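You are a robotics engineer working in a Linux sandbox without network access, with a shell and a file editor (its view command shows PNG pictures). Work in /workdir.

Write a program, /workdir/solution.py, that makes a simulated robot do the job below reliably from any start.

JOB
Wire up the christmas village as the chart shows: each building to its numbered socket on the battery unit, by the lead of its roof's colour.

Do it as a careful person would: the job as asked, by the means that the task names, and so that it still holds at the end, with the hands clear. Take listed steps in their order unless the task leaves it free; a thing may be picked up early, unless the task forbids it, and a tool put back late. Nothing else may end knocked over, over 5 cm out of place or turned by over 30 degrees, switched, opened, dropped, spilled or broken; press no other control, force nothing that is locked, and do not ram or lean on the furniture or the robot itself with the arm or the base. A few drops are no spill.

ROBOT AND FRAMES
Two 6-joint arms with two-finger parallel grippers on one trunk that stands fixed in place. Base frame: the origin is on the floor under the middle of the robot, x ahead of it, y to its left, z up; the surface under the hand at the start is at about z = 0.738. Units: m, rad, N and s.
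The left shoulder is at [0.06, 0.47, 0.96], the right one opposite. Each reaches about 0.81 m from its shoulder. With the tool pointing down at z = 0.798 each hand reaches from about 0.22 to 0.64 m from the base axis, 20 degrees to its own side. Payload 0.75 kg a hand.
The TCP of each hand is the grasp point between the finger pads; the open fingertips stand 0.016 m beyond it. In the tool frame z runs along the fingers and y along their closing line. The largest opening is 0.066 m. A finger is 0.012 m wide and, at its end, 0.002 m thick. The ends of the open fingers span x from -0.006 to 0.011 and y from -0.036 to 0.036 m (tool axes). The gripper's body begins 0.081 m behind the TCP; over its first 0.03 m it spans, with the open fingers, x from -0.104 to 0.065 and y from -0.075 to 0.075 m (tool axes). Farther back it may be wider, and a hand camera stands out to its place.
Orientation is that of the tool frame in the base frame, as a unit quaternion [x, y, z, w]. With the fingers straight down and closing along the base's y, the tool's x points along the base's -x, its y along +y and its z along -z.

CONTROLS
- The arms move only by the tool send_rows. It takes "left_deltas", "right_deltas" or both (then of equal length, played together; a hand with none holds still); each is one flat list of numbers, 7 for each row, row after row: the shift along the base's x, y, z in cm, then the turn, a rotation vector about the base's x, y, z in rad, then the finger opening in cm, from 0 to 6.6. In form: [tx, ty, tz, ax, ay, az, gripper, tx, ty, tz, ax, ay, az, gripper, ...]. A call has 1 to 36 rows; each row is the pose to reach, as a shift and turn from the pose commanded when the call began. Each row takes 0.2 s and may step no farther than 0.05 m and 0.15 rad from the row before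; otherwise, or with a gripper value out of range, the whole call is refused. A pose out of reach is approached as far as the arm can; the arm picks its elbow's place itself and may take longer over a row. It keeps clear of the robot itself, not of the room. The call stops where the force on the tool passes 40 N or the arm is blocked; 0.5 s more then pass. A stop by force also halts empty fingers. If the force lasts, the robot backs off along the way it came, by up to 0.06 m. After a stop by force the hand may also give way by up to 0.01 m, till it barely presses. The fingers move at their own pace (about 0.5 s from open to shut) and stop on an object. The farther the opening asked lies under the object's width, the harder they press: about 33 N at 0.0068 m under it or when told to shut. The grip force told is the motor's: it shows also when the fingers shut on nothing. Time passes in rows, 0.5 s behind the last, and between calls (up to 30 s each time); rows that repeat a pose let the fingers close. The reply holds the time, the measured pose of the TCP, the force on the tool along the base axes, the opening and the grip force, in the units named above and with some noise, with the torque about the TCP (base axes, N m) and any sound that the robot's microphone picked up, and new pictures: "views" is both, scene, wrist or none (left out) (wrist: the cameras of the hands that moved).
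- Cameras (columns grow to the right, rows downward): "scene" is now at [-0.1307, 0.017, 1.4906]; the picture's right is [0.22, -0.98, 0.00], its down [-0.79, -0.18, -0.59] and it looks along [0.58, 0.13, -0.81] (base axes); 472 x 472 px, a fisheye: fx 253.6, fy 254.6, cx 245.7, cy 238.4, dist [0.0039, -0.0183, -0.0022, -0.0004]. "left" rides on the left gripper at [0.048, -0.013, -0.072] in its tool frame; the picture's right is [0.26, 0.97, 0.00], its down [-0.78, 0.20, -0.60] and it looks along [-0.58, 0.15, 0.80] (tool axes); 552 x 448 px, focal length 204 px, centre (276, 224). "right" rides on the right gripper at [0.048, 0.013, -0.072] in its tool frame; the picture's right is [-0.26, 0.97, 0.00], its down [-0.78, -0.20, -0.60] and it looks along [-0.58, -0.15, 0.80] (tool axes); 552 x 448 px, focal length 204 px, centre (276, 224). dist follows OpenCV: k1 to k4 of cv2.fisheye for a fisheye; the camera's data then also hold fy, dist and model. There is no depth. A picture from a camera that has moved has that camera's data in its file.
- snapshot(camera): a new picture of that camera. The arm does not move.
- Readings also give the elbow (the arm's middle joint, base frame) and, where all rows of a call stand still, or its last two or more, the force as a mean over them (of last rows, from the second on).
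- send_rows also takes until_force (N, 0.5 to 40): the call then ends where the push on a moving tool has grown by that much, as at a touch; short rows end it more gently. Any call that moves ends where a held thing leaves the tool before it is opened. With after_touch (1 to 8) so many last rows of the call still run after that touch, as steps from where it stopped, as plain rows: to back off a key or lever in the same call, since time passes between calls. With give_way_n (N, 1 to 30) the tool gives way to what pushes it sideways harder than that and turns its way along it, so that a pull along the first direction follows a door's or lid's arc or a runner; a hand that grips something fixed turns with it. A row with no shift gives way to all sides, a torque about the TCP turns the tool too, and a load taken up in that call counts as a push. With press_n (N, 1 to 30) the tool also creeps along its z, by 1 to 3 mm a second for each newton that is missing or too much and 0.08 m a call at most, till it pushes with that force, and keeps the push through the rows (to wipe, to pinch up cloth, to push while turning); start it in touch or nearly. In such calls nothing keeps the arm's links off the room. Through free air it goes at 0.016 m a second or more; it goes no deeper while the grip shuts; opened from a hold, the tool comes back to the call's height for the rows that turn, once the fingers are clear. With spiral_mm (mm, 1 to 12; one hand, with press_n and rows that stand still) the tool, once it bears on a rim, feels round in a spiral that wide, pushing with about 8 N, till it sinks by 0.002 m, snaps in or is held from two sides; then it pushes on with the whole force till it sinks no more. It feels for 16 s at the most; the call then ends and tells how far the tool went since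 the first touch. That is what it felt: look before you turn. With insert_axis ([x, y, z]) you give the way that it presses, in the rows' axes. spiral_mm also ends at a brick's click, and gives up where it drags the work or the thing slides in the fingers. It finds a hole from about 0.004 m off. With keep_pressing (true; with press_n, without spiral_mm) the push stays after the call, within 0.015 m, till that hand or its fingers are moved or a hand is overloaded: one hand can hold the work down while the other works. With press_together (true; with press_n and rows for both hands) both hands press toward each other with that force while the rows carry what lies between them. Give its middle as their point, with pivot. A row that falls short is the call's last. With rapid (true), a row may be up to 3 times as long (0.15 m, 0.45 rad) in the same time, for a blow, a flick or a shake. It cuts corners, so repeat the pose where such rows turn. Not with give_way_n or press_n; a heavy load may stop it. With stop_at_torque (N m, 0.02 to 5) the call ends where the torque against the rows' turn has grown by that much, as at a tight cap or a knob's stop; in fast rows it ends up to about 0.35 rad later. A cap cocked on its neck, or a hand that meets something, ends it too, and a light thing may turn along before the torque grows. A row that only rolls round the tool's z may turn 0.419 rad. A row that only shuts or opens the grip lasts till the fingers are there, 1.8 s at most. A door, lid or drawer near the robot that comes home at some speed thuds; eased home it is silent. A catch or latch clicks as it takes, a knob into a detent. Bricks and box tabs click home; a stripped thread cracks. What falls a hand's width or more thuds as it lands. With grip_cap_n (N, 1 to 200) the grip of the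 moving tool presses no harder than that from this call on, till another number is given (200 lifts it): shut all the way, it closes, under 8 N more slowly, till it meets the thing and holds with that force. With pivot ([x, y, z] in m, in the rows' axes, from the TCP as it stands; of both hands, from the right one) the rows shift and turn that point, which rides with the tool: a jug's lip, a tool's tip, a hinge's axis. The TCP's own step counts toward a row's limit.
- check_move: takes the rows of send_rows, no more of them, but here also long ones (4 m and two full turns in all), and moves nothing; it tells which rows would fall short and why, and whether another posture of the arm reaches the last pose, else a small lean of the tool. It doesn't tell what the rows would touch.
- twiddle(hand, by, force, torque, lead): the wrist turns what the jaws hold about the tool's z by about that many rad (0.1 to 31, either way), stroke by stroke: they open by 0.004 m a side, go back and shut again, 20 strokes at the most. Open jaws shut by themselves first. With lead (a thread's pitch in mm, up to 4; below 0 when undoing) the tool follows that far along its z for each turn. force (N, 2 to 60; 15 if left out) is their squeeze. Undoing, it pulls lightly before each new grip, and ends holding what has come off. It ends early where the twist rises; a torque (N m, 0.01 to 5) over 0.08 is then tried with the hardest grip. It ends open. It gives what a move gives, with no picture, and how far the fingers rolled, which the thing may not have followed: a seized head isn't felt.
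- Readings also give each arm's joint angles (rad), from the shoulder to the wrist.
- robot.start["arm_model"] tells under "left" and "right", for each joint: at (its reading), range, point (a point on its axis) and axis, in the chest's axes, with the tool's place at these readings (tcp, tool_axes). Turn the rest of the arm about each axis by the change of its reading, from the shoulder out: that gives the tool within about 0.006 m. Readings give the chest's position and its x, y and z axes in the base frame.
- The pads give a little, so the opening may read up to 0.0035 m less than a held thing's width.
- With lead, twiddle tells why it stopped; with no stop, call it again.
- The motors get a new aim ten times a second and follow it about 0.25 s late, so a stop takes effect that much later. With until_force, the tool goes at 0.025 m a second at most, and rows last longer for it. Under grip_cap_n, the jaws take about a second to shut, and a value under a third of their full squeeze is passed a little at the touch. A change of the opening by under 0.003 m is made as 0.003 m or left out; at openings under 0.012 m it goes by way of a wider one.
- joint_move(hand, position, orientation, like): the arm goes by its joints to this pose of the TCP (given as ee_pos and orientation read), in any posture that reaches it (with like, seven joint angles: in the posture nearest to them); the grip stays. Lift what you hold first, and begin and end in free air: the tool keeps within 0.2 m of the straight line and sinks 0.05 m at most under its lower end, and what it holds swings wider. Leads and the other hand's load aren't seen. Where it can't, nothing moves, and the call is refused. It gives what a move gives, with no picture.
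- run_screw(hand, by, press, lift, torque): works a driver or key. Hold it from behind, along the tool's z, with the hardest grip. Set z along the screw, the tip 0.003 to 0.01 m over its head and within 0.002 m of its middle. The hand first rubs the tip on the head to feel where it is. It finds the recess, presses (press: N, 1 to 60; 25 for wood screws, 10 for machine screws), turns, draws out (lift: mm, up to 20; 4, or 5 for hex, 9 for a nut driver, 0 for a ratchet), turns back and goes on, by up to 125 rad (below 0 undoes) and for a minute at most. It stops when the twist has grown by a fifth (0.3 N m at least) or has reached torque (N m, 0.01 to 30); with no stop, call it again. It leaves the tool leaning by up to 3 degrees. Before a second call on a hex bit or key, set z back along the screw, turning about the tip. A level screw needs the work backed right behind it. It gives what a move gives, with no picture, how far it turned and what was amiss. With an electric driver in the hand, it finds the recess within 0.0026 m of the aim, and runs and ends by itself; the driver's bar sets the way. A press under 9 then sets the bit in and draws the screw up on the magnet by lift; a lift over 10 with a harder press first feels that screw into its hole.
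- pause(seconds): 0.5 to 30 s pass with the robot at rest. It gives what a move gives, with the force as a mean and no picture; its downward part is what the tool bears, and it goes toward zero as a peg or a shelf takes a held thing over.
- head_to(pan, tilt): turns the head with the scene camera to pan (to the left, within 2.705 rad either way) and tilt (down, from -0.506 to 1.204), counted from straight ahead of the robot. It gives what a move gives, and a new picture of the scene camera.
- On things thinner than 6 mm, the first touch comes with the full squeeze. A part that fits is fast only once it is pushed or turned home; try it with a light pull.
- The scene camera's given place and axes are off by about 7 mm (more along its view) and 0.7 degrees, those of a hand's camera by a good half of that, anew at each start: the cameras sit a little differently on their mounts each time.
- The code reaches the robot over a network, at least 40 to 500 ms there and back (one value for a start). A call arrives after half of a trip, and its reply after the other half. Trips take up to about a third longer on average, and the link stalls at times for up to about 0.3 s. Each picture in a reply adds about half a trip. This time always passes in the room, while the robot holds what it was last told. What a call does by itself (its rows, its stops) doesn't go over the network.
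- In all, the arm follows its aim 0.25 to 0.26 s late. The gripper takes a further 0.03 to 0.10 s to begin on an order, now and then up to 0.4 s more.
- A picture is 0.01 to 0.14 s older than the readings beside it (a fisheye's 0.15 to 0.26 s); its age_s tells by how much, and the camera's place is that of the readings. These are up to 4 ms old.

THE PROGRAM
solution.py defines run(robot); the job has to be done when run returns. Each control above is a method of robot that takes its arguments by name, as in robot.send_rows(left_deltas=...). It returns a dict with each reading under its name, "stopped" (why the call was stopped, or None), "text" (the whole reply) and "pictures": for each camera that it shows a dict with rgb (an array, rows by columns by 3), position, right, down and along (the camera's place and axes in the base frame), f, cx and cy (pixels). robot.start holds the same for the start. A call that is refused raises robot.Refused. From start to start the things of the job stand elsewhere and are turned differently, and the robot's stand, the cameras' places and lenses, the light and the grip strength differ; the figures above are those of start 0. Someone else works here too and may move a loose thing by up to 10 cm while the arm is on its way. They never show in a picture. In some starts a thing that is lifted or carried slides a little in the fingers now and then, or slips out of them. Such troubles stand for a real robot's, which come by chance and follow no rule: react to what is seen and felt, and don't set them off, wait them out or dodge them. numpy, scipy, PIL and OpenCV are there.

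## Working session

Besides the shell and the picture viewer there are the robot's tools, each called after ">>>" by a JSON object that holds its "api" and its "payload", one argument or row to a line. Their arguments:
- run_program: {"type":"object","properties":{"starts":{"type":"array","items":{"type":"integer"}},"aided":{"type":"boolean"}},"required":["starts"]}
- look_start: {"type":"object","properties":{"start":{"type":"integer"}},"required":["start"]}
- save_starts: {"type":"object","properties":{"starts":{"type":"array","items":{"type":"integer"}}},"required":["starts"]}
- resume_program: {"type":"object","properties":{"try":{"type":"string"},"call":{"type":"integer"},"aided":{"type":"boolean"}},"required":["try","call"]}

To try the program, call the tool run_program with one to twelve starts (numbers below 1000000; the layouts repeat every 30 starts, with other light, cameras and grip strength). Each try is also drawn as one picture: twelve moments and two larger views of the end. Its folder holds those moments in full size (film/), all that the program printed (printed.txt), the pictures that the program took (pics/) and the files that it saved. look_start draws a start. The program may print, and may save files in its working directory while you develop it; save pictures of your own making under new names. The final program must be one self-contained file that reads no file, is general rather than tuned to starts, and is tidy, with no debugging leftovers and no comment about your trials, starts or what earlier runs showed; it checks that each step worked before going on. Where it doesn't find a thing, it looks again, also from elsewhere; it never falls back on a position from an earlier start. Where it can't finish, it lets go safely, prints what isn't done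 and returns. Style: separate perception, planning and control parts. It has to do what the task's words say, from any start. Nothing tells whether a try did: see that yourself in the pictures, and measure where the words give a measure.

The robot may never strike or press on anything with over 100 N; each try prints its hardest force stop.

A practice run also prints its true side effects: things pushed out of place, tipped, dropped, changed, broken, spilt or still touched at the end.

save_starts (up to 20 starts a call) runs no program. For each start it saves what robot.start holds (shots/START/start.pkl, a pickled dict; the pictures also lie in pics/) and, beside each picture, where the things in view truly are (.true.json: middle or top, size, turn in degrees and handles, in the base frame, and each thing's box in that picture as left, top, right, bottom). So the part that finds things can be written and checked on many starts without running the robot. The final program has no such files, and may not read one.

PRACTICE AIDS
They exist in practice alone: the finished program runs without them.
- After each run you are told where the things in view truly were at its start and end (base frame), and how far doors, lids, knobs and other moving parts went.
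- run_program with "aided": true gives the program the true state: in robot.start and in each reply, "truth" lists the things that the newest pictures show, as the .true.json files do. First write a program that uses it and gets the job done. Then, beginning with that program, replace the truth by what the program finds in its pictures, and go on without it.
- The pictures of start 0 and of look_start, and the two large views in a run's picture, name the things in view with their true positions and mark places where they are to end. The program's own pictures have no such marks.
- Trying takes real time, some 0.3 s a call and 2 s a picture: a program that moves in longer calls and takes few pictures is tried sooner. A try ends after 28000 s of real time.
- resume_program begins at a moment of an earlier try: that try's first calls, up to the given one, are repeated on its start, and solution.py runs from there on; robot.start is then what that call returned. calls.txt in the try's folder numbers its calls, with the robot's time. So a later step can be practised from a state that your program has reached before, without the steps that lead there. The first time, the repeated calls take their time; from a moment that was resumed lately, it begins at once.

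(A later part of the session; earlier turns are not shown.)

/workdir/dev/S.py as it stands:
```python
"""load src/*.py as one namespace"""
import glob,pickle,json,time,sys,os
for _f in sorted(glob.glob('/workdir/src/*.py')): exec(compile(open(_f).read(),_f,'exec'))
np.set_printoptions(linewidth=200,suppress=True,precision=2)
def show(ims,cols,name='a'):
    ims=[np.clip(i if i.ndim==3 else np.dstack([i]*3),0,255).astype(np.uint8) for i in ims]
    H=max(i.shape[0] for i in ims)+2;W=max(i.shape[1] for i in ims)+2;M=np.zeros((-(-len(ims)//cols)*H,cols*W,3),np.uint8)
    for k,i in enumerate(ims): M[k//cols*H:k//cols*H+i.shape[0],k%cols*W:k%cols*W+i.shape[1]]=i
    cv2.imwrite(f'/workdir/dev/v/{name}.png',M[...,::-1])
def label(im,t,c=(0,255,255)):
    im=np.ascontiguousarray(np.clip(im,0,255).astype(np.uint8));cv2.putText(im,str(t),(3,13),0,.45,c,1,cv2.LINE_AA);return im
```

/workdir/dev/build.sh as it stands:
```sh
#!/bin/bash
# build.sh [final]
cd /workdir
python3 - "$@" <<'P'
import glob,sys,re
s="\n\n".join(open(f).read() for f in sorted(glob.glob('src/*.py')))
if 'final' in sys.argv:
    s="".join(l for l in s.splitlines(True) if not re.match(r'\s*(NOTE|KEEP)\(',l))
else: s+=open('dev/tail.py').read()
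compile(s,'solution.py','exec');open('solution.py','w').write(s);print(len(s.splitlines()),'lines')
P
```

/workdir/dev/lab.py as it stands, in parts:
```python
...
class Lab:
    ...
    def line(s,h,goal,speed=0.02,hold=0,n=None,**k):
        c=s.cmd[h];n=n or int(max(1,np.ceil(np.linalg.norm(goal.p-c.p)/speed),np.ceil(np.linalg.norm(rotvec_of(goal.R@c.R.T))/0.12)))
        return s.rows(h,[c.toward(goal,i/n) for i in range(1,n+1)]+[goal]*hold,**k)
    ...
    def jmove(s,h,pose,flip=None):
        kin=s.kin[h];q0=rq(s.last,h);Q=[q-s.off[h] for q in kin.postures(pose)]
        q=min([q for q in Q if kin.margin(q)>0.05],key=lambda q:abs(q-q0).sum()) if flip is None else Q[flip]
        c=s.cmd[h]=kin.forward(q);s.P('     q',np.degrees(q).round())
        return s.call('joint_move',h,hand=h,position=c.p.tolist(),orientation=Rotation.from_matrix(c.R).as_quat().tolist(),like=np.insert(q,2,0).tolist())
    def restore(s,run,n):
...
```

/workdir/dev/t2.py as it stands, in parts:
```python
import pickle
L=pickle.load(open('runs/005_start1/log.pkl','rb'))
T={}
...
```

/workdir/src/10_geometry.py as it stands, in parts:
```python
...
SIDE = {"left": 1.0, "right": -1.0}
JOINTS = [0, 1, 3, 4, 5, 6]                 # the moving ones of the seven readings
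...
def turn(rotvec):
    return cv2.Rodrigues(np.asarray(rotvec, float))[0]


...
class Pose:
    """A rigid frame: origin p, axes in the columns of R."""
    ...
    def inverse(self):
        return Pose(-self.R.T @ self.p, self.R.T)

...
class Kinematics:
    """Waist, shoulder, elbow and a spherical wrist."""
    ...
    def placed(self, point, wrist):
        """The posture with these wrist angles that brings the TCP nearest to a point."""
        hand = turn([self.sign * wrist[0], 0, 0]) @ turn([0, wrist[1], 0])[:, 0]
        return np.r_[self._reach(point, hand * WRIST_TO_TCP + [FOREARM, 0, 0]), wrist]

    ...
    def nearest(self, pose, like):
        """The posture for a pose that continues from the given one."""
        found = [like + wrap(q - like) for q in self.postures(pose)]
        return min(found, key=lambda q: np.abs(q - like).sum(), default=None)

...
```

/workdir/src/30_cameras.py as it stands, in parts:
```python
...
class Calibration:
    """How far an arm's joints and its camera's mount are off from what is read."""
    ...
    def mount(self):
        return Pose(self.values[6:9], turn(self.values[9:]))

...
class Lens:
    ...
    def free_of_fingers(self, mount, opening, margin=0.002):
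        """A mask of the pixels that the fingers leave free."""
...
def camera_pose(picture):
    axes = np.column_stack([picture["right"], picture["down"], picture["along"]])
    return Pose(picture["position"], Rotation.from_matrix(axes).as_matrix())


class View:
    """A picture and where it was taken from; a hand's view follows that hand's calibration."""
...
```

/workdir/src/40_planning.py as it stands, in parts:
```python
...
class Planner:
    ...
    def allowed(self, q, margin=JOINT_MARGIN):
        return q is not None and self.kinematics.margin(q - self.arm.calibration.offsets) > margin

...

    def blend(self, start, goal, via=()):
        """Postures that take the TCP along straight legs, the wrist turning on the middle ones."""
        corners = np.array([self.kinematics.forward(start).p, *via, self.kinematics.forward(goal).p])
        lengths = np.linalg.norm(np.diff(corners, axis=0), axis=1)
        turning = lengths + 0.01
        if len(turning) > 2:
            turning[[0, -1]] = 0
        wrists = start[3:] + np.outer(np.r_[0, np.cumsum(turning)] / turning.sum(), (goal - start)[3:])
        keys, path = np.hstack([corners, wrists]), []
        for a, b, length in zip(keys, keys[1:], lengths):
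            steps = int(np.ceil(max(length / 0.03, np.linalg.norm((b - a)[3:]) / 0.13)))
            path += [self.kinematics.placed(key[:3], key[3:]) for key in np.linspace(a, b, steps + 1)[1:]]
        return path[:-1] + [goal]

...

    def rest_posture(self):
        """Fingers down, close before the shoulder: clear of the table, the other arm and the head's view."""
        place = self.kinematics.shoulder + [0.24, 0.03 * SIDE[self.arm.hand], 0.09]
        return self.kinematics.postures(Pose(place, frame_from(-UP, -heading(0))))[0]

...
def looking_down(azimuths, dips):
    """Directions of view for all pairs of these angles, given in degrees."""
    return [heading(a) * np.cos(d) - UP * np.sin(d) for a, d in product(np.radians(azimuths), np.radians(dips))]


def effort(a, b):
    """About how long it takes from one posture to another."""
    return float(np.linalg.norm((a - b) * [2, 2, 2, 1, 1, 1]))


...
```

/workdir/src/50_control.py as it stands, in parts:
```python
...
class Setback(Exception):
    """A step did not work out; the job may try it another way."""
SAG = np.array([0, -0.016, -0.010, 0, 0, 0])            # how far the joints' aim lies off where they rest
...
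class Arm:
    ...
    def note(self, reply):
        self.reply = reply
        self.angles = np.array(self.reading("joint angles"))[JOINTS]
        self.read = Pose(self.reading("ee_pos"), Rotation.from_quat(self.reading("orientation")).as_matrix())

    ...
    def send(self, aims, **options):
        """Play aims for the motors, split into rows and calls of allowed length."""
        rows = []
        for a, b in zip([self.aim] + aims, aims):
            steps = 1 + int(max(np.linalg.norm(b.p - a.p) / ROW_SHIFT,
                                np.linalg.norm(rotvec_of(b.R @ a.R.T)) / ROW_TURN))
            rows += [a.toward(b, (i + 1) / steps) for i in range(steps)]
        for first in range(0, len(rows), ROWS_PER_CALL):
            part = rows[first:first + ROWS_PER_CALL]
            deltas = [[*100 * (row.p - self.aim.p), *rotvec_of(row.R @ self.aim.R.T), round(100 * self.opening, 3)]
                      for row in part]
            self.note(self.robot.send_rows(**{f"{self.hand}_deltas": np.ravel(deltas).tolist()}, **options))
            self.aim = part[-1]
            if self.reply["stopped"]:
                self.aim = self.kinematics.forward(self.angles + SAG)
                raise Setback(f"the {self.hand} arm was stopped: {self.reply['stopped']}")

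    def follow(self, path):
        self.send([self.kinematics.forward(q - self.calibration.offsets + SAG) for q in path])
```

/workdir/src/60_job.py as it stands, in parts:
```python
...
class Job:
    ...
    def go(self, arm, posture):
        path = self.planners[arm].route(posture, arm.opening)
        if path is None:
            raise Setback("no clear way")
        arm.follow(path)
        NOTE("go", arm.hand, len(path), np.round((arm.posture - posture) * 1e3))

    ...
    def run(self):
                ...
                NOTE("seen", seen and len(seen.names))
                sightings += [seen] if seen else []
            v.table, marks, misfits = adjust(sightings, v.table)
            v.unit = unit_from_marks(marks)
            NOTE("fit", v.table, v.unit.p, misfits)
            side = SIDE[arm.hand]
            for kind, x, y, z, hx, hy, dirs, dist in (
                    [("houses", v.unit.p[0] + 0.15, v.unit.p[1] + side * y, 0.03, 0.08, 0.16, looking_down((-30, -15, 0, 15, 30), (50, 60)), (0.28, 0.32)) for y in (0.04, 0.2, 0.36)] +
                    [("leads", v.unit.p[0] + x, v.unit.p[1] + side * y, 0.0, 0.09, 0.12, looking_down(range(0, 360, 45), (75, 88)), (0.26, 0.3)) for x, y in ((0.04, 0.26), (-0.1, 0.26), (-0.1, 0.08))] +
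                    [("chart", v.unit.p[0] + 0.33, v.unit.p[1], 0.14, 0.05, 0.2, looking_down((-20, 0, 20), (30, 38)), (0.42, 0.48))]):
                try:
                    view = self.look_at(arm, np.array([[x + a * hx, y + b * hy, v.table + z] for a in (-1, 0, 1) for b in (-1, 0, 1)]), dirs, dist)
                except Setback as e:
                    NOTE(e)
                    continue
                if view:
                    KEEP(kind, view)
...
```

```bash
cd /workdir; cat runs/012_start1/notes.txt | tr '\n' ';' | sed 's/\. / /g; s/  */ /g' | cut -c1-5000; echo; grep -E "fit|real|options" runs/012_start0/notes.txt| tr '\n' ';'
cat >> dev/S.py <<'E'
def revive(x):
    if isinstance(x,dict):
        d={k:revive(v) for k,v in x.items() if k!='__class__'}
        if '__class__' in x:
            o=object.__new__(globals()[x['__class__']]);o.__dict__.update(d);return o
        return d
    if isinstance(x,(list,tuple)): return type(x)(revive(v) for v in x)
    return x
class Run:
    def __init__(s,name):
        if not os.path.isdir(name): name=sorted(glob.glob(f'/workdir/runs/{name}'))[-1]
        s.name=name;s.log,s.kept=pickle.load(open(name+'/log.pkl','rb'));s.kept=[revive(k) for k in s.kept];s0=s.log[0][2]
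        s.kin={h:Kinematics(h,s0['arm_model'][h],s0['chest position']) for h in SIDE}
        s.mount={h:s.rpose(s0,h).inverse()*camera_pose(s0['pictures'][h]) for h in SIDE}
    def rpose(s,r,h): return Pose(r[h+'_ee_pos'],Rotation.from_quat(r[h+'_orientation']).as_matrix())
    def reply(s,i):
        while 'left_ee_pos' not in s.log[i][2]: i-=1
        return s.log[i][2]
    def cal(s,h,k=None):
        c=Calibration(s.kin[h]);c.values=(k or s.kept[-1])['cal'][h].copy();return c
    def view(s,k,cal=None):
        h=k['hand'];i=k['call']
        while h not in (s.log[i][2].get('pictures') or {}): i-=1
        p=s.log[i][2]['pictures'][h]
        if h=='scene': return View(p)
        r=s.reply(i);c=cal[h] if cal else s.cal(h,k)
        return View(p,c,np.array(r[h+'_joint angles'])[JOINTS],Lens(p).free_of_fingers(s.mount[h]*c.mount,r[h+'_grip_width']))
    def of(s,*kinds): return [k for k in s.kept if k['kind'] in kinds]
    def truth(s,i0=0,i1=None):
        T={}
        for n,k,r in s.log[i0:i1]:
            for t in r.get('truth') or []:
                if 'plug' in t['name']:
                    L=T.setdefault(t['name'],[]);L[:]=[u for u in L if np.linalg.norm(np.subtract(u['centre'],t['centre']))>.008][-1:]+[t]
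                else: T[t['name']]=t
        return T
E
python3 - <<'E'
import sys;sys.path.insert(0,'/workdir/dev')
from S import *
R=Run('012_start1')
show([label(cv2.resize(R.view(k).rgb,(414,336),interpolation=cv2.INTER_AREA),k['kind']) for k in R.kept if k['hand']=='left'],5)
E
```

```text
[1 3.5] go left 14 [-17 -14 -33 21 25 -16.];[2 6.7] go right 11 [ -5 -9 -30 16 18 -9.];[4 None] cal options 62;[5 13.7] go left 17 [ -1 -32 18 32 3 -38.];[6 None] seen 12;[7 18.0] go left 15 [ -3 -29 26 9 -17 -16.];[8 None] seen 12;[9 23.4] go left 19 [ 10 -11 -1 82 19 -76.];[10 None] seen 11;[12 37.8] go left 27 [ 4 -36 -17 155 -42 -132.];[13 None] seen 11;[14 39.7] go left 14 [ 289 -474 1155 576 1350 -1423.];[15 None] seen 12;[17 43.6] go left 15 [ 261 -186 1176 -108 1803 1829.];[18 None] seen 11;[19 45.3] go left 24 [ 29 -103 967 -2719 588 1201.];[20 None] seen 11;[21 46.8] go left 25 [ -201 -634 1883 -2391 -293 1172.];[22 None] seen 11;[24 49.6] go left 33 [ 554 -298 1444 -3855 -116 1985.];[25 None] seen 9;[27 52.3] go left 50 [ 36 -63 1267 -5902 2170 1427.];[28 None] seen 10;[31 55.9] go left 50 [ 7 99 880 -5914 1808 -1833.];[32 None] seen 10;[35 59.6] go left 50 [ -213 -599 1883 -5558 2609 -1889.];[36 None] seen 10;[36 None] fit 0.7426953621607016 [ 0.3887 -0.1108 0.7787] [0.0956 0.1306 0.047 0.1371 0.1179 0.152 0.0812 0.0858 0.0673 0.0599 0.0614 0.0628];[36 None] options 4;[37 62.2] go left 21 [ -97 -455 1756 -2290 -117 1364.];[38 None] options 8;[39 63.7] go left 19 [ 59 20 789 -2096 313 1050.];[40 None] options 8;[41 65.3] go left 17 [ 287 389 224 -1860 561 919.];[42 None] options 0;[42 None] options 0;[42 None] options 0;[42 None] options 18;[43 66.9] go left 17 [ -42 146 922 -1812 353 1079.];[46 69.5] go left 24 [ 1337 817 530 -3075 -321 -339.];[46 69.5] cal options 114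;[47 73.1] go right 13 [ -6 -19 1 5 2 -2.];[48 None] seen 12;[49 77.1] go right 13 [ -0 -31 0 2 -16 -15.];[50 None] seen 12;[51 83.7] go right 26 [ 1 49 -124 -6 82 -32.];[52 None] seen 12;[53 86.5] go right 7 [ -2 18 -51 25 49 -23.];[54 None] seen 12;[55 91.4] go right 34 [ -171 -485 1055 -2038 1621 428.];[56 None] seen None;[57 92.9] go right 19 [ 97 184 107 -2281 747 457.];[58 None] seen None;[61 98.1] go right 31 [ -303 -96 61 -894 999 -4580.];[62 None] seen None;[63 99.7] go right 26 [ 465 217 31 1006 -627 -3075.];[64 None] seen None;[66 103.5] go right 42 [ -21 404 -359 1996 -379 -4206.];[67 None] seen None;[69 108.5] go right 33 [ 696 646 -845 2375 1535 -2837.];[70 None] seen None;[72 111.0] go right 37 [ 742 92 12 2494 2497 -3109.];[73 None] seen None;[75 118.6] go right 52 [ 576 456 -563 3180 2279 -5188.];[76 None] seen None;[76 None] fit 0.7403725726442233 [ 0.3853 -0.1115 0.7764] [0.1129 0.0991 0.0596 0.1439 0.1301 0.1435 0.1004 0.1042 0.0903 0.065 0.0636 0.0655 0.091 0.2735 0.0919 0.3151];[76 None] options 17;[77 122.5] go right 13 [ -113 525 -1042 1253 157 -937.];[78 None] options 15;[79 124.0] go right 14 [ 49 950 -1741 1365 447 -1064.];[80 None] options 12;[81 125.6] go right 18 [ 395 1300 -2162 1552 704 -985.];[82 None] options 0;[82 None] options 0;[82 None] options 0;[82 None] options 71;[83 127.3] go right 13 [ -86 359 -398 1466 -27 -579.];[86 133.3] go right 22 [1350 485 -130 -387 -534 -636.];[86 133.3] real 118 cpu 5;

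[4 None] cal options 125;[31 None] fit 0.7368794872217068 [0.4352 0.0638 0.7729] [0.2291 0.2002 0.318  0.3955 0.2632 0.2441 0.1439 0.2542 0.1474];[31 None] options 18;[33 None] options 20;[36 None] options 20;[39 None] options 0;[39 None] options 0;[39 None] options 0;[39 None] options 49;[44 92.5] cal options 56;[74 None] fit 0.7366870163120869 [0.4287 0.058  0.7727] [0.4905 0.2059 0.3247 0.3192 0.2719 0.2765 0.1539 0.3172 0.1641 0.2114 0.1039 0.1546 0.1847 0.1982 0.239  0.0672 0.0822 0.1192];[74 None] options 4;[77 None] options 9;[80 None] options 9;[83 None] options 0;[83 None] options 0;[83 None] options 0;[83 None] options 33;[88 183.2] real 143 cpu 5;
```

View /workdir/dev/v/a.png

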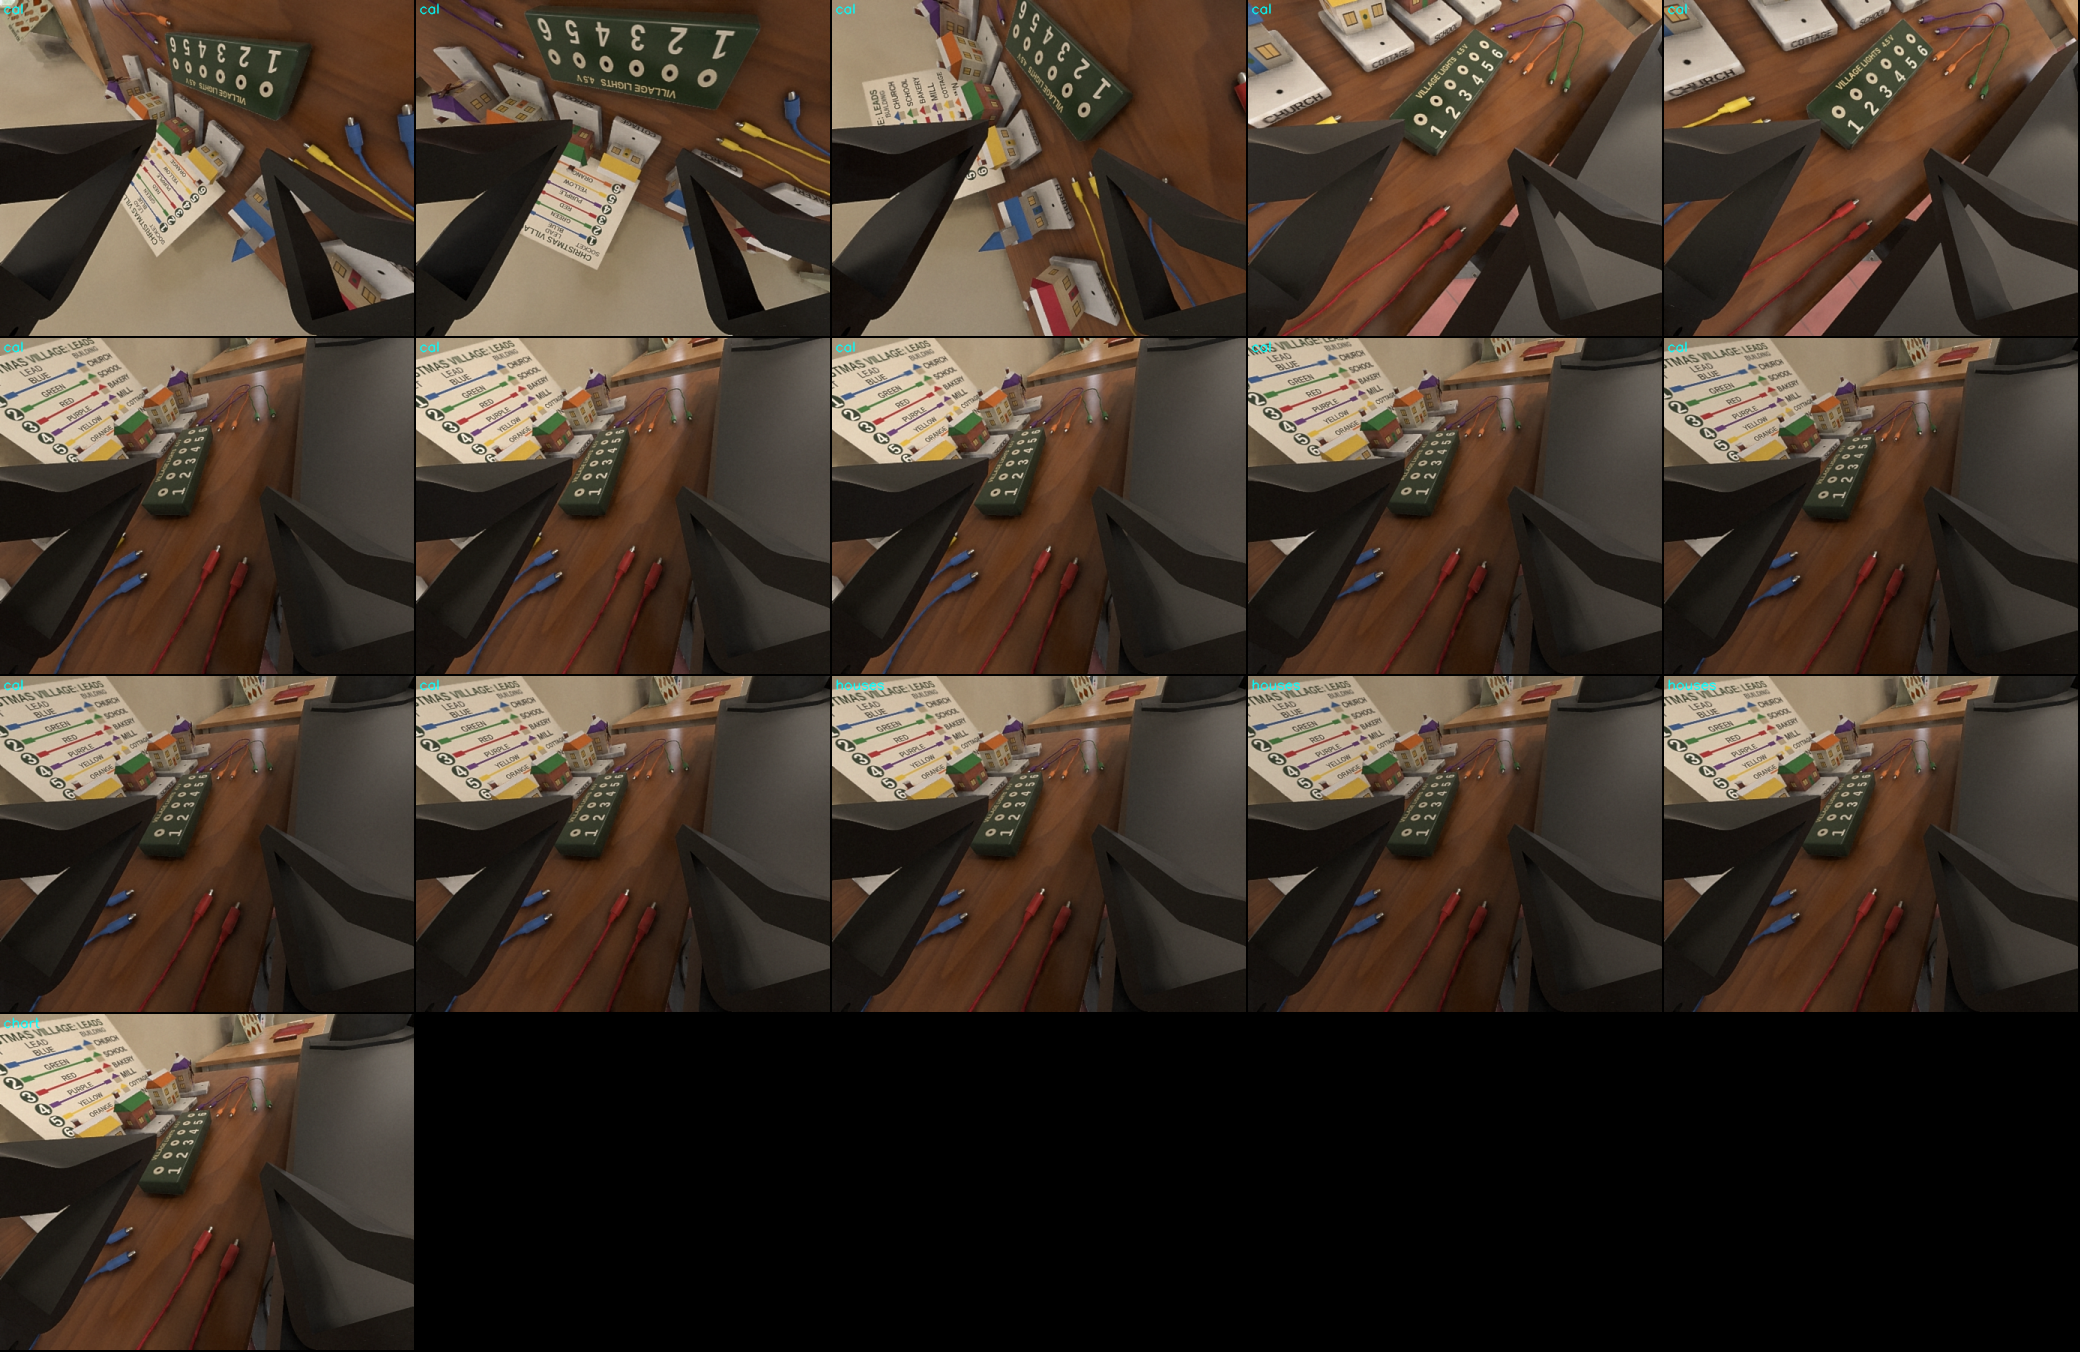

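```bash
cd /workdir; python3 - <<'E'
import sys;sys.path.insert(0,'/workdir/dev')
from S import *
for nm,idx in(('012_start1',(11,12,14,16,51,53,55)),('012_start0',range(1,88))):
  R=Run(nm);base=set(R.log[1][2])
  for i in idx:
    n,k,r=R.log[i]
    if n!='send_rows': continue
    h=list(k)[0][:-7];D=np.reshape(k[h+'_deltas'],(-1,7));a=Pose(*r['_aim'][h]);kin=R.kin[h]
    q=np.array(R.reply(i-1)[h+'_joint angles'])[JOINTS];Q=[]
    for d in D:
        q1=kin.nearest(Pose(a.p+d[:3]/100,turn(d[3:6])@a.R),q);q=q if q1 is None else q1;Q.append(q)
    qe=np.array(r[h+'_joint angles'])[JOINTS]
    if nm[-1]=='0' and i>30: continue
    print(i,len(D),round(r['time_s']-R.reply(i-1)['time_s'],1),[l for l in r['text'].split('\n')[20:]],np.degrees(Q[0]).round(),np.degrees(Q[-1]).round(),np.degrees(qe).round(),np.degrees(np.abs(np.diff(Q,axis=0)).max(0)).round() if len(Q)>1 else '')
E
```

```text
11 36 9.9 ['head pan, tilt: [0.0, 0.901]'] [ 52.  12. 118. -85. -10. 163.] [  62.   12.  123. -135.    7.   44.] [  62.   12.  122. -112.    4.   21.] [1. 0. 0. 2. 1. 6.]
12 18 4.5 ['head pan, tilt: [0.0, 0.901]'] [  62.   12.  123. -137.    7.   40.] [  64.   13.  127. -162.   15.  -16.] [  65.   12.  127. -153.   12.  -24.] [0. 0. 0. 2. 0. 3.]
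14 14 1.9 ['chest axes: [[1.0, 0.0, 0.0], [0.0, 1.0, 0.0], [0.0, 0.0, 1.0]]', 'head pan, tilt: [0.0, 0.901]'] [  63.   11.  123. -153.    6.  -20.] [  46.   37.   56. -152.  -74.   29.] [  63.   11.  122. -119.    3.  -53.] [2. 4. 8. 0. 6. 4.]
16 36 2.9 ['chest axes: [[1.0, 0.0, 0.0], [0.0, 1.0, 0.0], [0.0, 0.0, 1.0]]', 'head pan, tilt: [0.0, 0.901]'] [  48.   32.   66. -154.  -66.   23.] [  54.   31.   79. -167.  -39. -136.] [  69.   22.  144. -175.   63.  -33.] [ 2.  4.  9. 44.  9. 50.]
51 26 6.6 ['head pan, tilt: [0.0, 0.901]'] [ 79.  33.  68. -39.  93.  74.] [  74.   53.   34.  -29.  113. -107.] [  74.   57.   28.  -30.  118. -109.] [0. 1. 2. 0. 1. 7.]
53 7 2.8 ['head pan, tilt: [0.0, 0.901]'] [  75.   50.   41.  -31.  111. -109.] [  76.   26.   94.  -37.   71. -113.] [  76.   28.   91.  -36.   74. -115.] [ 1.  5. 11.  1.  7.  1.]
55 35 4.9 ['chest axes: [[1.0, 0.0, 0.0], [0.0, 1.0, 0.0], [0.0, 0.0, 1.0]]', 'head pan, tilt: [0.0, 0.901]'] [  75.   25.   93.  -34.   70. -114.] [  69.   32.   63.  153.  -91. -134.] [  59.    5.  124.   36.    1. -109.] [3. 3. 6. 6. 5. 1.]
1 8 2.3 ['head pan, tilt: [0.22, 0.939]'] [29. -3. 94.  0. 90. 27.] [ -7. -23. 114.   0.  88.  -7.] [ -7. -23. 113.   1.  88.  -7.] [7. 4. 4. 0. 0. 5.]
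2 15 3.9 ['head pan, tilt: [0.22, 0.939]'] [53. 22. 63.  0. 97. 50.] [ -7. -23. 114.  -0.  88.  -7.] [ -7. -23. 111.   1.  90.  -8.] [7. 4. 6. 0. 1. 4.]
5 12 4.6 ['head pan, tilt: [0.0, 0.902]'] [ -2. -24. 115.   3.  84.  -6.] [ 35.   4. 109.  25.  42.  13.] [ 36.   3. 110.  24.  42.  14.] [5. 4. 2. 2. 4. 2.]
7 29 7.2 ['head pan, tilt: [0.0, 0.902]'] [ 35.   2. 112.  29.  39.   9.] [  54.    2.  109.  168.  -41. -124.] [  54.    1.  110.  167.  -40. -123.] [2. 1. 2. 5. 3. 5.]
9 6 2.8 ['head pan, tilt: [0.0, 0.902]'] [  54.    7.  102.  167.  -47. -125.] [  53.   44.   55.  169.  -80. -135.] [  53.   44.   57.  169.  -79. -135.] [ 0.  8. 11.  0.  7.  2.]
11 32 7.8 ['head pan, tilt: [0.0, 0.902]'] [  54.   43.   56.  168.  -80. -128.] [ 78.  44.  53. 145. -94.  97.] [ 78.  45.  52. 147. -96.  95.] [1. 0. 0. 1. 0. 7.]
13 9 3.4 ['head pan, tilt: [0.0, 0.902]'] [ 78.  39.  62. 145. -89.  96.] [ 69.  12. 117. 130. -32. 105.] [ 69.  13. 116. 135. -34. 100.] [2. 4. 9. 2. 7. 1.]
15 32 7.9 ['head pan, tilt: [0.0, 0.902]'] [ 69.  12. 117. 128. -34. 101.] [ 24.  -1. 138. -91. -30. 153.] [ 25.  -1. 139. -90. -29. 153.] [2. 1. 2. 7. 0. 2.]
17 36 8.6 ['head pan, tilt: [0.0, 0.902]'] [ 25.  -1. 137. -92. -31. 150.] [  39.   16.   87. -158.  -68.   49.] [  38.   17.   86. -158.  -71.   50.] [1. 1. 2. 2. 1. 3.]
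18 6 2.0 ['head pan, tilt: [0.0, 0.902]'] [  40.   17.   85. -159.  -69.   47.] [  44.   20.   77. -169.  -75.   32.] [  44.   21.   76. -169.  -78.   33.] [1. 1. 2. 2. 1. 3.]
20 26 6.6 ['head pan, tilt: [0.0, 0.902]'] [  43.   21.   74. -168.  -78.   25.] [  34.   42.   43. -162.  -96. -155.] [  35.   42.   45. -162.  -95. -154.] [0. 1. 2. 0. 1. 7.]
22 8 3.1 ['head pan, tilt: [0.0, 0.902]'] [  34.   35.   55. -161.  -88. -156.] [  35.    4.  109. -155.  -42. -167.] [  35.    5.  109. -155.  -42. -167.] [ 1.  5. 10.  1.  7.  2.]
24 25 3.2 ['chest axes: [[1.0, 0.0, 0.0], [0.0, 1.0, 0.0], [0.0, 0.0, 1.0]]', 'head pan, tilt: [0.0, 0.902]'] [  35.    3.  111. -151.  -37. -164.] [  75.   38.   74.  -36.   78. -106.] [  48.    2.  125. -133.   -3. -129.] [3. 3. 6. 5. 5. 2.]
26 36 2.5 ['chest axes: [[1.0, 0.0, 0.0], [0.0, 1.0, 0.0], [0.0, 0.0, 1.0]]', 'head pan, tilt: [0.0, 0.902]'] [  76.   35.   80.  -41.   74. -111.] [  37.   38.   50.   14.   96. -154.] [  33.    3.  116. -127.  -36. -175.] [ 5.  3.  6. 27.  8. 18.]
27 2 1.3 ['chest axes: [[1.0, 0.0, 0.0], [0.0, 1.0, 0.0], [0.0, 0.0, 1.0]]', 'head pan, tilt: [0.0, 0.902]'] [  34.   41.   45. -160. -100. -335.] [  32.   45.   40. -154. -104. -336.] [  30.    5.  114. -124.  -42. -175.] [2. 4. 5. 6. 4. 1.]
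29 36 1.7 ['chest axes: [[1.0, 0.0, 0.0], [0.0, 1.0, 0.0], [0.0, 0.0, 1.0]]', 'head pan, tilt: [0.0, 0.902]'] [  33.   42.   45. -157. -100. -344.] [  62.    6.  119.  -88.   22. -435.] [  30.    5.  114. -123.  -42. -175.] [ 2.  3.  5.  7.  5. 15.]
30 32 1.6 ['chest axes: [[1.0, 0.0, 0.0], [0.0, 1.0, 0.0], [0.0, 0.0, 1.0]]', 'head pan, tilt: [0.0, 0.902]'] [ 64.   7. 118. -86.  26. -69.] [ 77.  54.  34. -42. 105.  54.] [  32.    4.  119. -109.  -33. -175.] [2. 2. 4. 2. 4. 6.]
```

```bash
cd /workdir; python3 - <<'E'
import sys;sys.path.insert(0,'/workdir/dev')
from S import *
R=Run('012_start1');base=set(R.log[1][2])
for i in (14,16,55,57): r=R.log[i][2];print({k:v for k,v in r.items() if k not in base},r['text'].split('\n')[:2],[l for l in r['text'].split('\n') if l.split(':')[0] not in base])
for nm in('005_start0','005_start1'):
  L=pickle.load(open(f'runs/{nm}/log.pkl','rb'));last=L[0][2];o=[]
  for n,k,r in L:
    if n=='joint_move' and 'time_s' in r:
        h=k['hand'];o.append((round(float(np.abs(np.subtract(r[h+'_joint angles'],last[h+'_joint angles'])).max()),2),round(r['time_s']-last['time_s'],1)))
    if isinstance(r,dict) and 'left_ee_pos' in r: last=r
  print(sorted(o)[::5])
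E
```

```text
{'left hand out of reach, approached as far as the arm can': "row 2 (row 2: the arm can't take that pose from this posture; short by 0.007 m and 0.07 rad)"} ['time_s: 39.7', 'left_ee_pos: [0.2884, 0.046, 0.9025]'] ["left hand out of reach, approached as far as the arm can: row 2 (row 2: the arm can't take that pose from this posture; short by 0.007 m and 0.07 rad)"]
{'left hand out of reach, approached as far as the arm can': "row 7 (row 7: the arm would meet the robot's body; short by 0.008 m and 0.07 rad)"} ['time_s: 42.6', 'left_ee_pos: [0.228, 0.0735, 0.8755]'] ["left hand out of reach, approached as far as the arm can: row 7 (row 7: the arm would meet the robot's body; short by 0.008 m and 0.07 rad)"]
{'right hand out of reach, approached as far as the arm can': "row 18 (row 18: the arm can't take that pose from this posture; short by 0.004 m and 0.122 rad)", "right joints allow a turn about the tool's z of": [6.109, -2.967]} ['time_s: 91.4', 'left_ee_pos: [0.2235, 0.0744, 0.8759]'] ["right hand out of reach, approached as far as the arm can: row 18 (row 18: the arm can't take that pose from this posture; short by 0.004 m and 0.122 rad)", "right joints allow a turn about the tool's z of: [6.109, -2.967]"]
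{'right hand out of reach, approached as far as the arm can': "row 1 (row 1: the arm can't take that pose from this posture; short by 0.003 m and 0.122 rad)", "right joints allow a turn about the tool's z of": [5.934, -1.745]} ['time_s: 92.9', 'left_ee_pos: [0.2235, 0.0744, 0.8759]'] ["right hand out of reach, approached as far as the arm can: row 1 (row 1: the arm can't take that pose from this posture; short by 0.003 m and 0.122 rad)", "right joints allow a turn about the tool's z of: [5.934, -1.745]"]
[(0.35, 1.8), (1.33, 2.7), (1.74, 3.1), (2.06, 3.4), (2.57, 3.1), (2.76, 4.2), (2.84, 3.8), (2.99, 4.8), (3.09, 4.8), (3.16, 5.3), (3.27, 5.4), (3.4, 5.1), (3.6, 5.3), (3.8, 4.0), (3.95, 4.5), (4.16, 5.9), (4.59, 5.7)]
[(0.36, 1.8), (1.2, 2.2), (1.64, 2.7), (1.93, 3.3), (2.35, 3.8), (2.57, 4.0), (2.68, 4.9), (2.79, 5.1), (2.87, 4.4), (3.0, 4.5), (3.13, 5.1), (3.17, 4.8), (3.47, 5.2), (3.73, 4.7), (4.06, 5.3), (4.4, 4.5), (5.21, 5.5)]
```

```bash
cd /workdir; cat > dev/ed.py <<'E'
def sub(f,old,new,n=1):
    f='/workdir/'+f;s=open(f).read();assert s.count(old)>=1,(f,old);assert n!=1 or s.count(old)==1,('many',f,old);open(f,'w').write(s.replace(old,new))
def between(f,a,b,new):
    f='/workdir/'+f;s=open(f).read();i=s.index(a);j=s.index(b,i+1) if b else len(s);open(f,'w').write(s[:i]+new+s[j:])
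E
python3 - <<'E'
import sys;sys.path.insert(0,'/workdir/dev')
from ed import *
between('src/40_planning.py','    def blend(','    def rest_posture','''    def legs(self, start, goal, stray, depth=4):
        """Postures between which even joint motion keeps the TCP near the straight line."""
        forward = self.kinematics.forward
        middle = (forward(start).p + forward(goal).p) / 2
        off = forward((start + goal) / 2).p - middle
        if depth == 0 or (np.linalg.norm(off) < stray and off[2] > -0.03):
            return [goal]
        halfway = self.kinematics.placed(middle, (start + goal)[3:] / 2)
        return self.legs(start, halfway, stray, depth - 1) + self.legs(halfway, goal, stray, depth - 1)

    def route(self, goal, opening, stray=0.1):
        """A clear way from the present posture, rising no higher than it has to."""
        start, blocks = self.arm.posture, self.village.blocks()
        ends = [(self.kinematics.forward(q).p, q[3:]) for q in (start, goal)]
        wanted = min(0.02, *(self.clearance(q, opening, blocks) - 0.003 for q in (start, goal)))
        heights = max(place[2] for place, _ in ends) + np.array([-1, 0, 0.04, 0.08, 0.13, 0.2])
        best = (-np.inf, None)
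        for height, share in product(heights, (1, 0.3)):
            stops = [start, *(self.kinematics.placed(np.r_[place[:2], height], wrist)
                              for place, wrist in ends if height > place[2] + 0.01), goal]
            path = [q for a, b in zip(stops, stops[1:]) for q in self.legs(a, b, stray * share)]
            swept = np.vstack([np.linspace(a, b, 2 + int(effort(a, b) / 0.12)) for a, b in zip([start] + path, path)])
            clearance = min(self.clearance(q, opening, blocks) for q in swept[1:])
            if not all(self.allowed(q, 0.02) for q in path):
                continue
            if clearance >= wanted:
                return path
            best = max(best, (clearance, path), key=lambda option: option[0])
        return best[1] if best[0] > min(0, wanted) else None

''')
between('src/50_control.py','            if self.reply["stopped"]:',None,'''            self.check_arrival()

    def check_arrival(self):
        trouble = self.reply["stopped"] or next((key for key in self.reply if "out of reach" in key), None)
        if trouble:
            self.aim = self.kinematics.forward(self.angles + SAG)
            raise Setback(f"the {self.hand} arm did not arrive: {trouble}")

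    def travel(self, path):
        """Go by the joints from one posture to the next."""
        for posture in path:
            angles = posture - self.calibration.offsets + SAG
            aim = self.kinematics.forward(angles)
            try:
                self.note(self.robot.joint_move(hand=self.hand, position=aim.p.tolist(),
                                                orientation=Rotation.from_matrix(aim.R).as_quat().tolist(),
                                                like=np.insert(angles, 2, 0).tolist()))
            except self.robot.Refused as refusal:
                raise Setback(f"the {self.hand} arm can't go there: {refusal}") from None
            self.aim = aim
            self.check_arrival()
''')
sub('src/60_job.py','arm.follow(path)','arm.travel(path)')
sub('src/60_job.py','0.0, 0.09, 0.12, looking_down(range(0, 360, 45), (75, 88)), (0.26, 0.3)','0.0, 0.06, 0.07, looking_down(range(0, 360, 45), (70, 85)), (0.26, 0.32)')
E
dev/build.sh
```

```text
843 lines
```

>>> {"api": "run_program", "payload": {
  "starts": [1],
  "aided": true
}}

```text
start 1: the program ran to its end; ended at 141 s after 93 calls; force stops 0; side effects: none; picture: runs/013_start1/film.png
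truly, at the start (base frame, m): red lead middle [0.264, 0.224, 0.743]; red plug middle [0.221, 0.071, 0.747], turned 171.0 degrees; red plug middle [0.258, 0.065, 0.747], turned 171.0 degrees; blue lead middle [0.407, 0.24, 0.743]; blue plug middle [0.353, 0.122, 0.747], turned 138.0 degrees; blue plug middle [0.382, 0.096, 0.747], turned 138.0 degrees; yellow lead middle [0.46, 0.223, 0.743]; yellow plug middle [0.426, 0.083, 0.747], turned 173.0 degrees; yellow plug middle [0.462, 0.078, 0.747], turned 173.0 degrees; green lead middle [0.29, -0.464, 0.743]; green plug middle [0.234, -0.332, 0.747], turned 16.0 degrees; green plug middle [0.27, -0.321, 0.747], turned 16.0 degrees; orange lead middle [0.351, -0.429, 0.743]; orange plug middle [0.322, -0.288, 0.747], turned 4.0 degrees; orange plug middle [0.359, -0.286, 0.747], turned 1.0 degrees; purple lead middle [0.384, -0.487, 0.744]
truly, at the end (base frame, m): red lead middle [0.264, 0.224, 0.743]; red plug middle [0.221, 0.071, 0.747], turned 171.0 degrees; red plug middle [0.258, 0.065, 0.747], turned 171.0 degrees; blue lead middle [0.407, 0.24, 0.743]; blue plug middle [0.353, 0.122, 0.747], turned 138.0 degrees; blue plug middle [0.382, 0.096, 0.747], turned 138.0 degrees; yellow lead middle [0.46, 0.223, 0.743]; yellow plug middle [0.426, 0.083, 0.747], turned 173.0 degrees; yellow plug middle [0.462, 0.078, 0.747], turned 173.0 degrees; green lead middle [0.29, -0.464, 0.743]; green plug middle [0.234, -0.332, 0.747], turned 16.0 degrees; green plug middle [0.27, -0.321, 0.747], turned 16.0 degrees; orange lead middle [0.351, -0.429, 0.743]; orange plug middle [0.322, -0.288, 0.747], turned 4.0 degrees; orange plug middle [0.359, -0.286, 0.747], turned 1.0 degrees; purple lead middle [0.384, -0.487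, 0.744]
```

```bash
cd /workdir; cat runs/013_start1/notes.txt | tr '\n' ';' | sed 's/\. / /g; s/  */ /g; s/\[[0-9]* None\]//g' | cut -c1-5000
```

```text
[1 2.2] go left 1 [ 2 1 -10 2 4 5.];[2 4.2] go right 1 [ 5 -0 -10 -2 -1 2.]; cal options 62;[5 9.6] go left 1 [ -5 -11 10 -1 10 -4.]; seen 12;[7 12.5] go left 1 [ -4 -8 12 11 -5 -14.]; seen 12;[9 15.4] go left 1 [ 6 12 -8 35 7 -34.]; seen 11;[11 19.4] go left 1 [ -4 3 -10 9 -3 -1.]; seen 12;[13 22.7] go left 1 [ 6 -10 12 -9 4 -8.]; seen 12;[15 26.4] go left 1 [-4 20 -6 4 -2 2.]; seen 12;[18 31.9] go left 2 [ -4 -7 9 7 1 -10.]; seen 12;[20 34.5] go left 1 [-3 -6 10 7 -5 -4.]; seen 12;[23 38.8] go left 2 [ -0 24 -14 -13 3 6.]; seen 11;[26 43.8] go left 2 [-2 -9 14 -3 4 -6.]; seen 12;[28 47.8] go left 1 [ -5 17 -10 9 -7 -19.]; seen 12;[30 50.4] go left 1 [-3 -7 12 8 4 -5.]; seen 12; fit 0.7423604664001489 [ 0.3884 -0.1105 0.7784] [0.1829 0.1407 0.0957 0.1292 0.1453 0.1892 0.1875 0.1269 0.172 0.1677 0.1368 0.1443]; options 4;[32 52.8] go left 1 [-13 28 -13 9 -5 8.]; options 8;[34 55.2] go left 1 [ 4 17 -12 -1 -3 8.]; options 8;[36 57.4] go left 1 [ 1 7 -14 11 -5 -1.]; options 97;[38 59.4] go left 1 [ -3 -16 14 -1 6 6.]; options 137;[40 61.5] go left 1 [ -1 3 -13 -4 -9 1.]; options 76;[42 63.6] go left 1 [ -2 -12 10 -3 0 14.]; options 18;[44 65.8] go left 1 [ 2 -11 14 9 3 -9.];[48 72.3] go left 3 [ 2 -15 10 3 -4 2.];[48 72.3] cal options 114;[49 74.5] go right 1 [-0 -9 10 -6 -1 -4.]; seen 12;[51 77.2] go right 1 [ -3 -6 -12 13 -0 -12.]; seen 12;[53 81.2] go right 1 [ 7 -8 10 1 -5 8.]; seen 12;[55 83.9] go right 1 [ -5 15 -11 2 1 7.]; seen 12;[60 92.2] go right 4 [ 6 -8 8 -2 3 3.]; seen 12;[62 94.8] go right 1 [ 7 7 -11 1 -8 3.]; seen 12;[64 99.2] go right 1 [-5 -7 3 3 -1 -1.]; seen 12;[67 103.9] go right 2 [ 6 -13 9 -4 -4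 13.]; seen 12;[69 107.0] go right 1 [ -7 2 -12 15 5 -14.]; seen 12;[71 110.3] go right 1 [ 5 -12 10 6 5 4.]; seen 12;[73 113.0] go right 1 [ 6 -11 11 2 8 -7.]; seen 12;[76 117.7] go right 2 [ 6 -12 -5 -5 1 -1.]; seen 12; fit 0.7406648113811047 [ 0.3853 -0.1117 0.7767] [0.2028 0.1264 0.1309 0.1411 0.1393 0.1917 0.1621 0.1333 0.1888 0.1812 0.1301 0.1557 0.1234 0.2608 0.1613 0.3553 0.2 0.1622 0.0857 0.1265 0.1123 0.1067 0.2093 0.1042]; options 15;[79 124.9] go right 2 [ -7 -11 8 4 3 -0.]; options 13;[81 127.1] go right 1 [ 3 5 -14 -3 13 4.]; options 10;[83 129.5] go right 1 [ 7 0 -8 -12 0 9.]; options 104;[85 131.5] go right 1 [ -5 -11 7 2 -3 -6.]; options 116;[87 133.3] go right 1 [ 5 1 -8 -7 -9 9.]; options 141;[89 135.7] go right 1 [ -4 -12 6 -7 5 -6.]; options 71;[91 137.9] go right 1 [ -8 7 7 13 12 -12.];[93 140.4] go right 1 [ 6 -5 -7 -2 -7 1.];[93 140.4] real 112 cpu 6;
```

```bash
cd /workdir; python3 - <<'E'
import sys;sys.path.insert(0,'/workdir/dev')
from S import *
R=Run('013_start1')
show([label(cv2.resize(R.view(k).rgb,(386,313),interpolation=cv2.INTER_AREA),k['kind']) for k in R.of('houses','leads','chart')],5)
print({k:(v['centre'],v.get('yaw')) if isinstance(v,dict) else len(v) for k,v in R.truth().items() if 'lead' not in k})
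E
```

```text
{'red plug': 2, 'blue plug': 2, 'yellow plug': 2, 'green plug': 2, 'orange plug': 2, 'purple plug': 2, 'battery unit': ([0.382, -0.113, 0.759], -80.0), 'model school': ([0.551, -0.204, 0.796], -88.0), 'model inn': ([0.537, -0.333, 0.801], -91.0), 'model mill': ([0.54, -0.484, 0.805], -75.0)}
```

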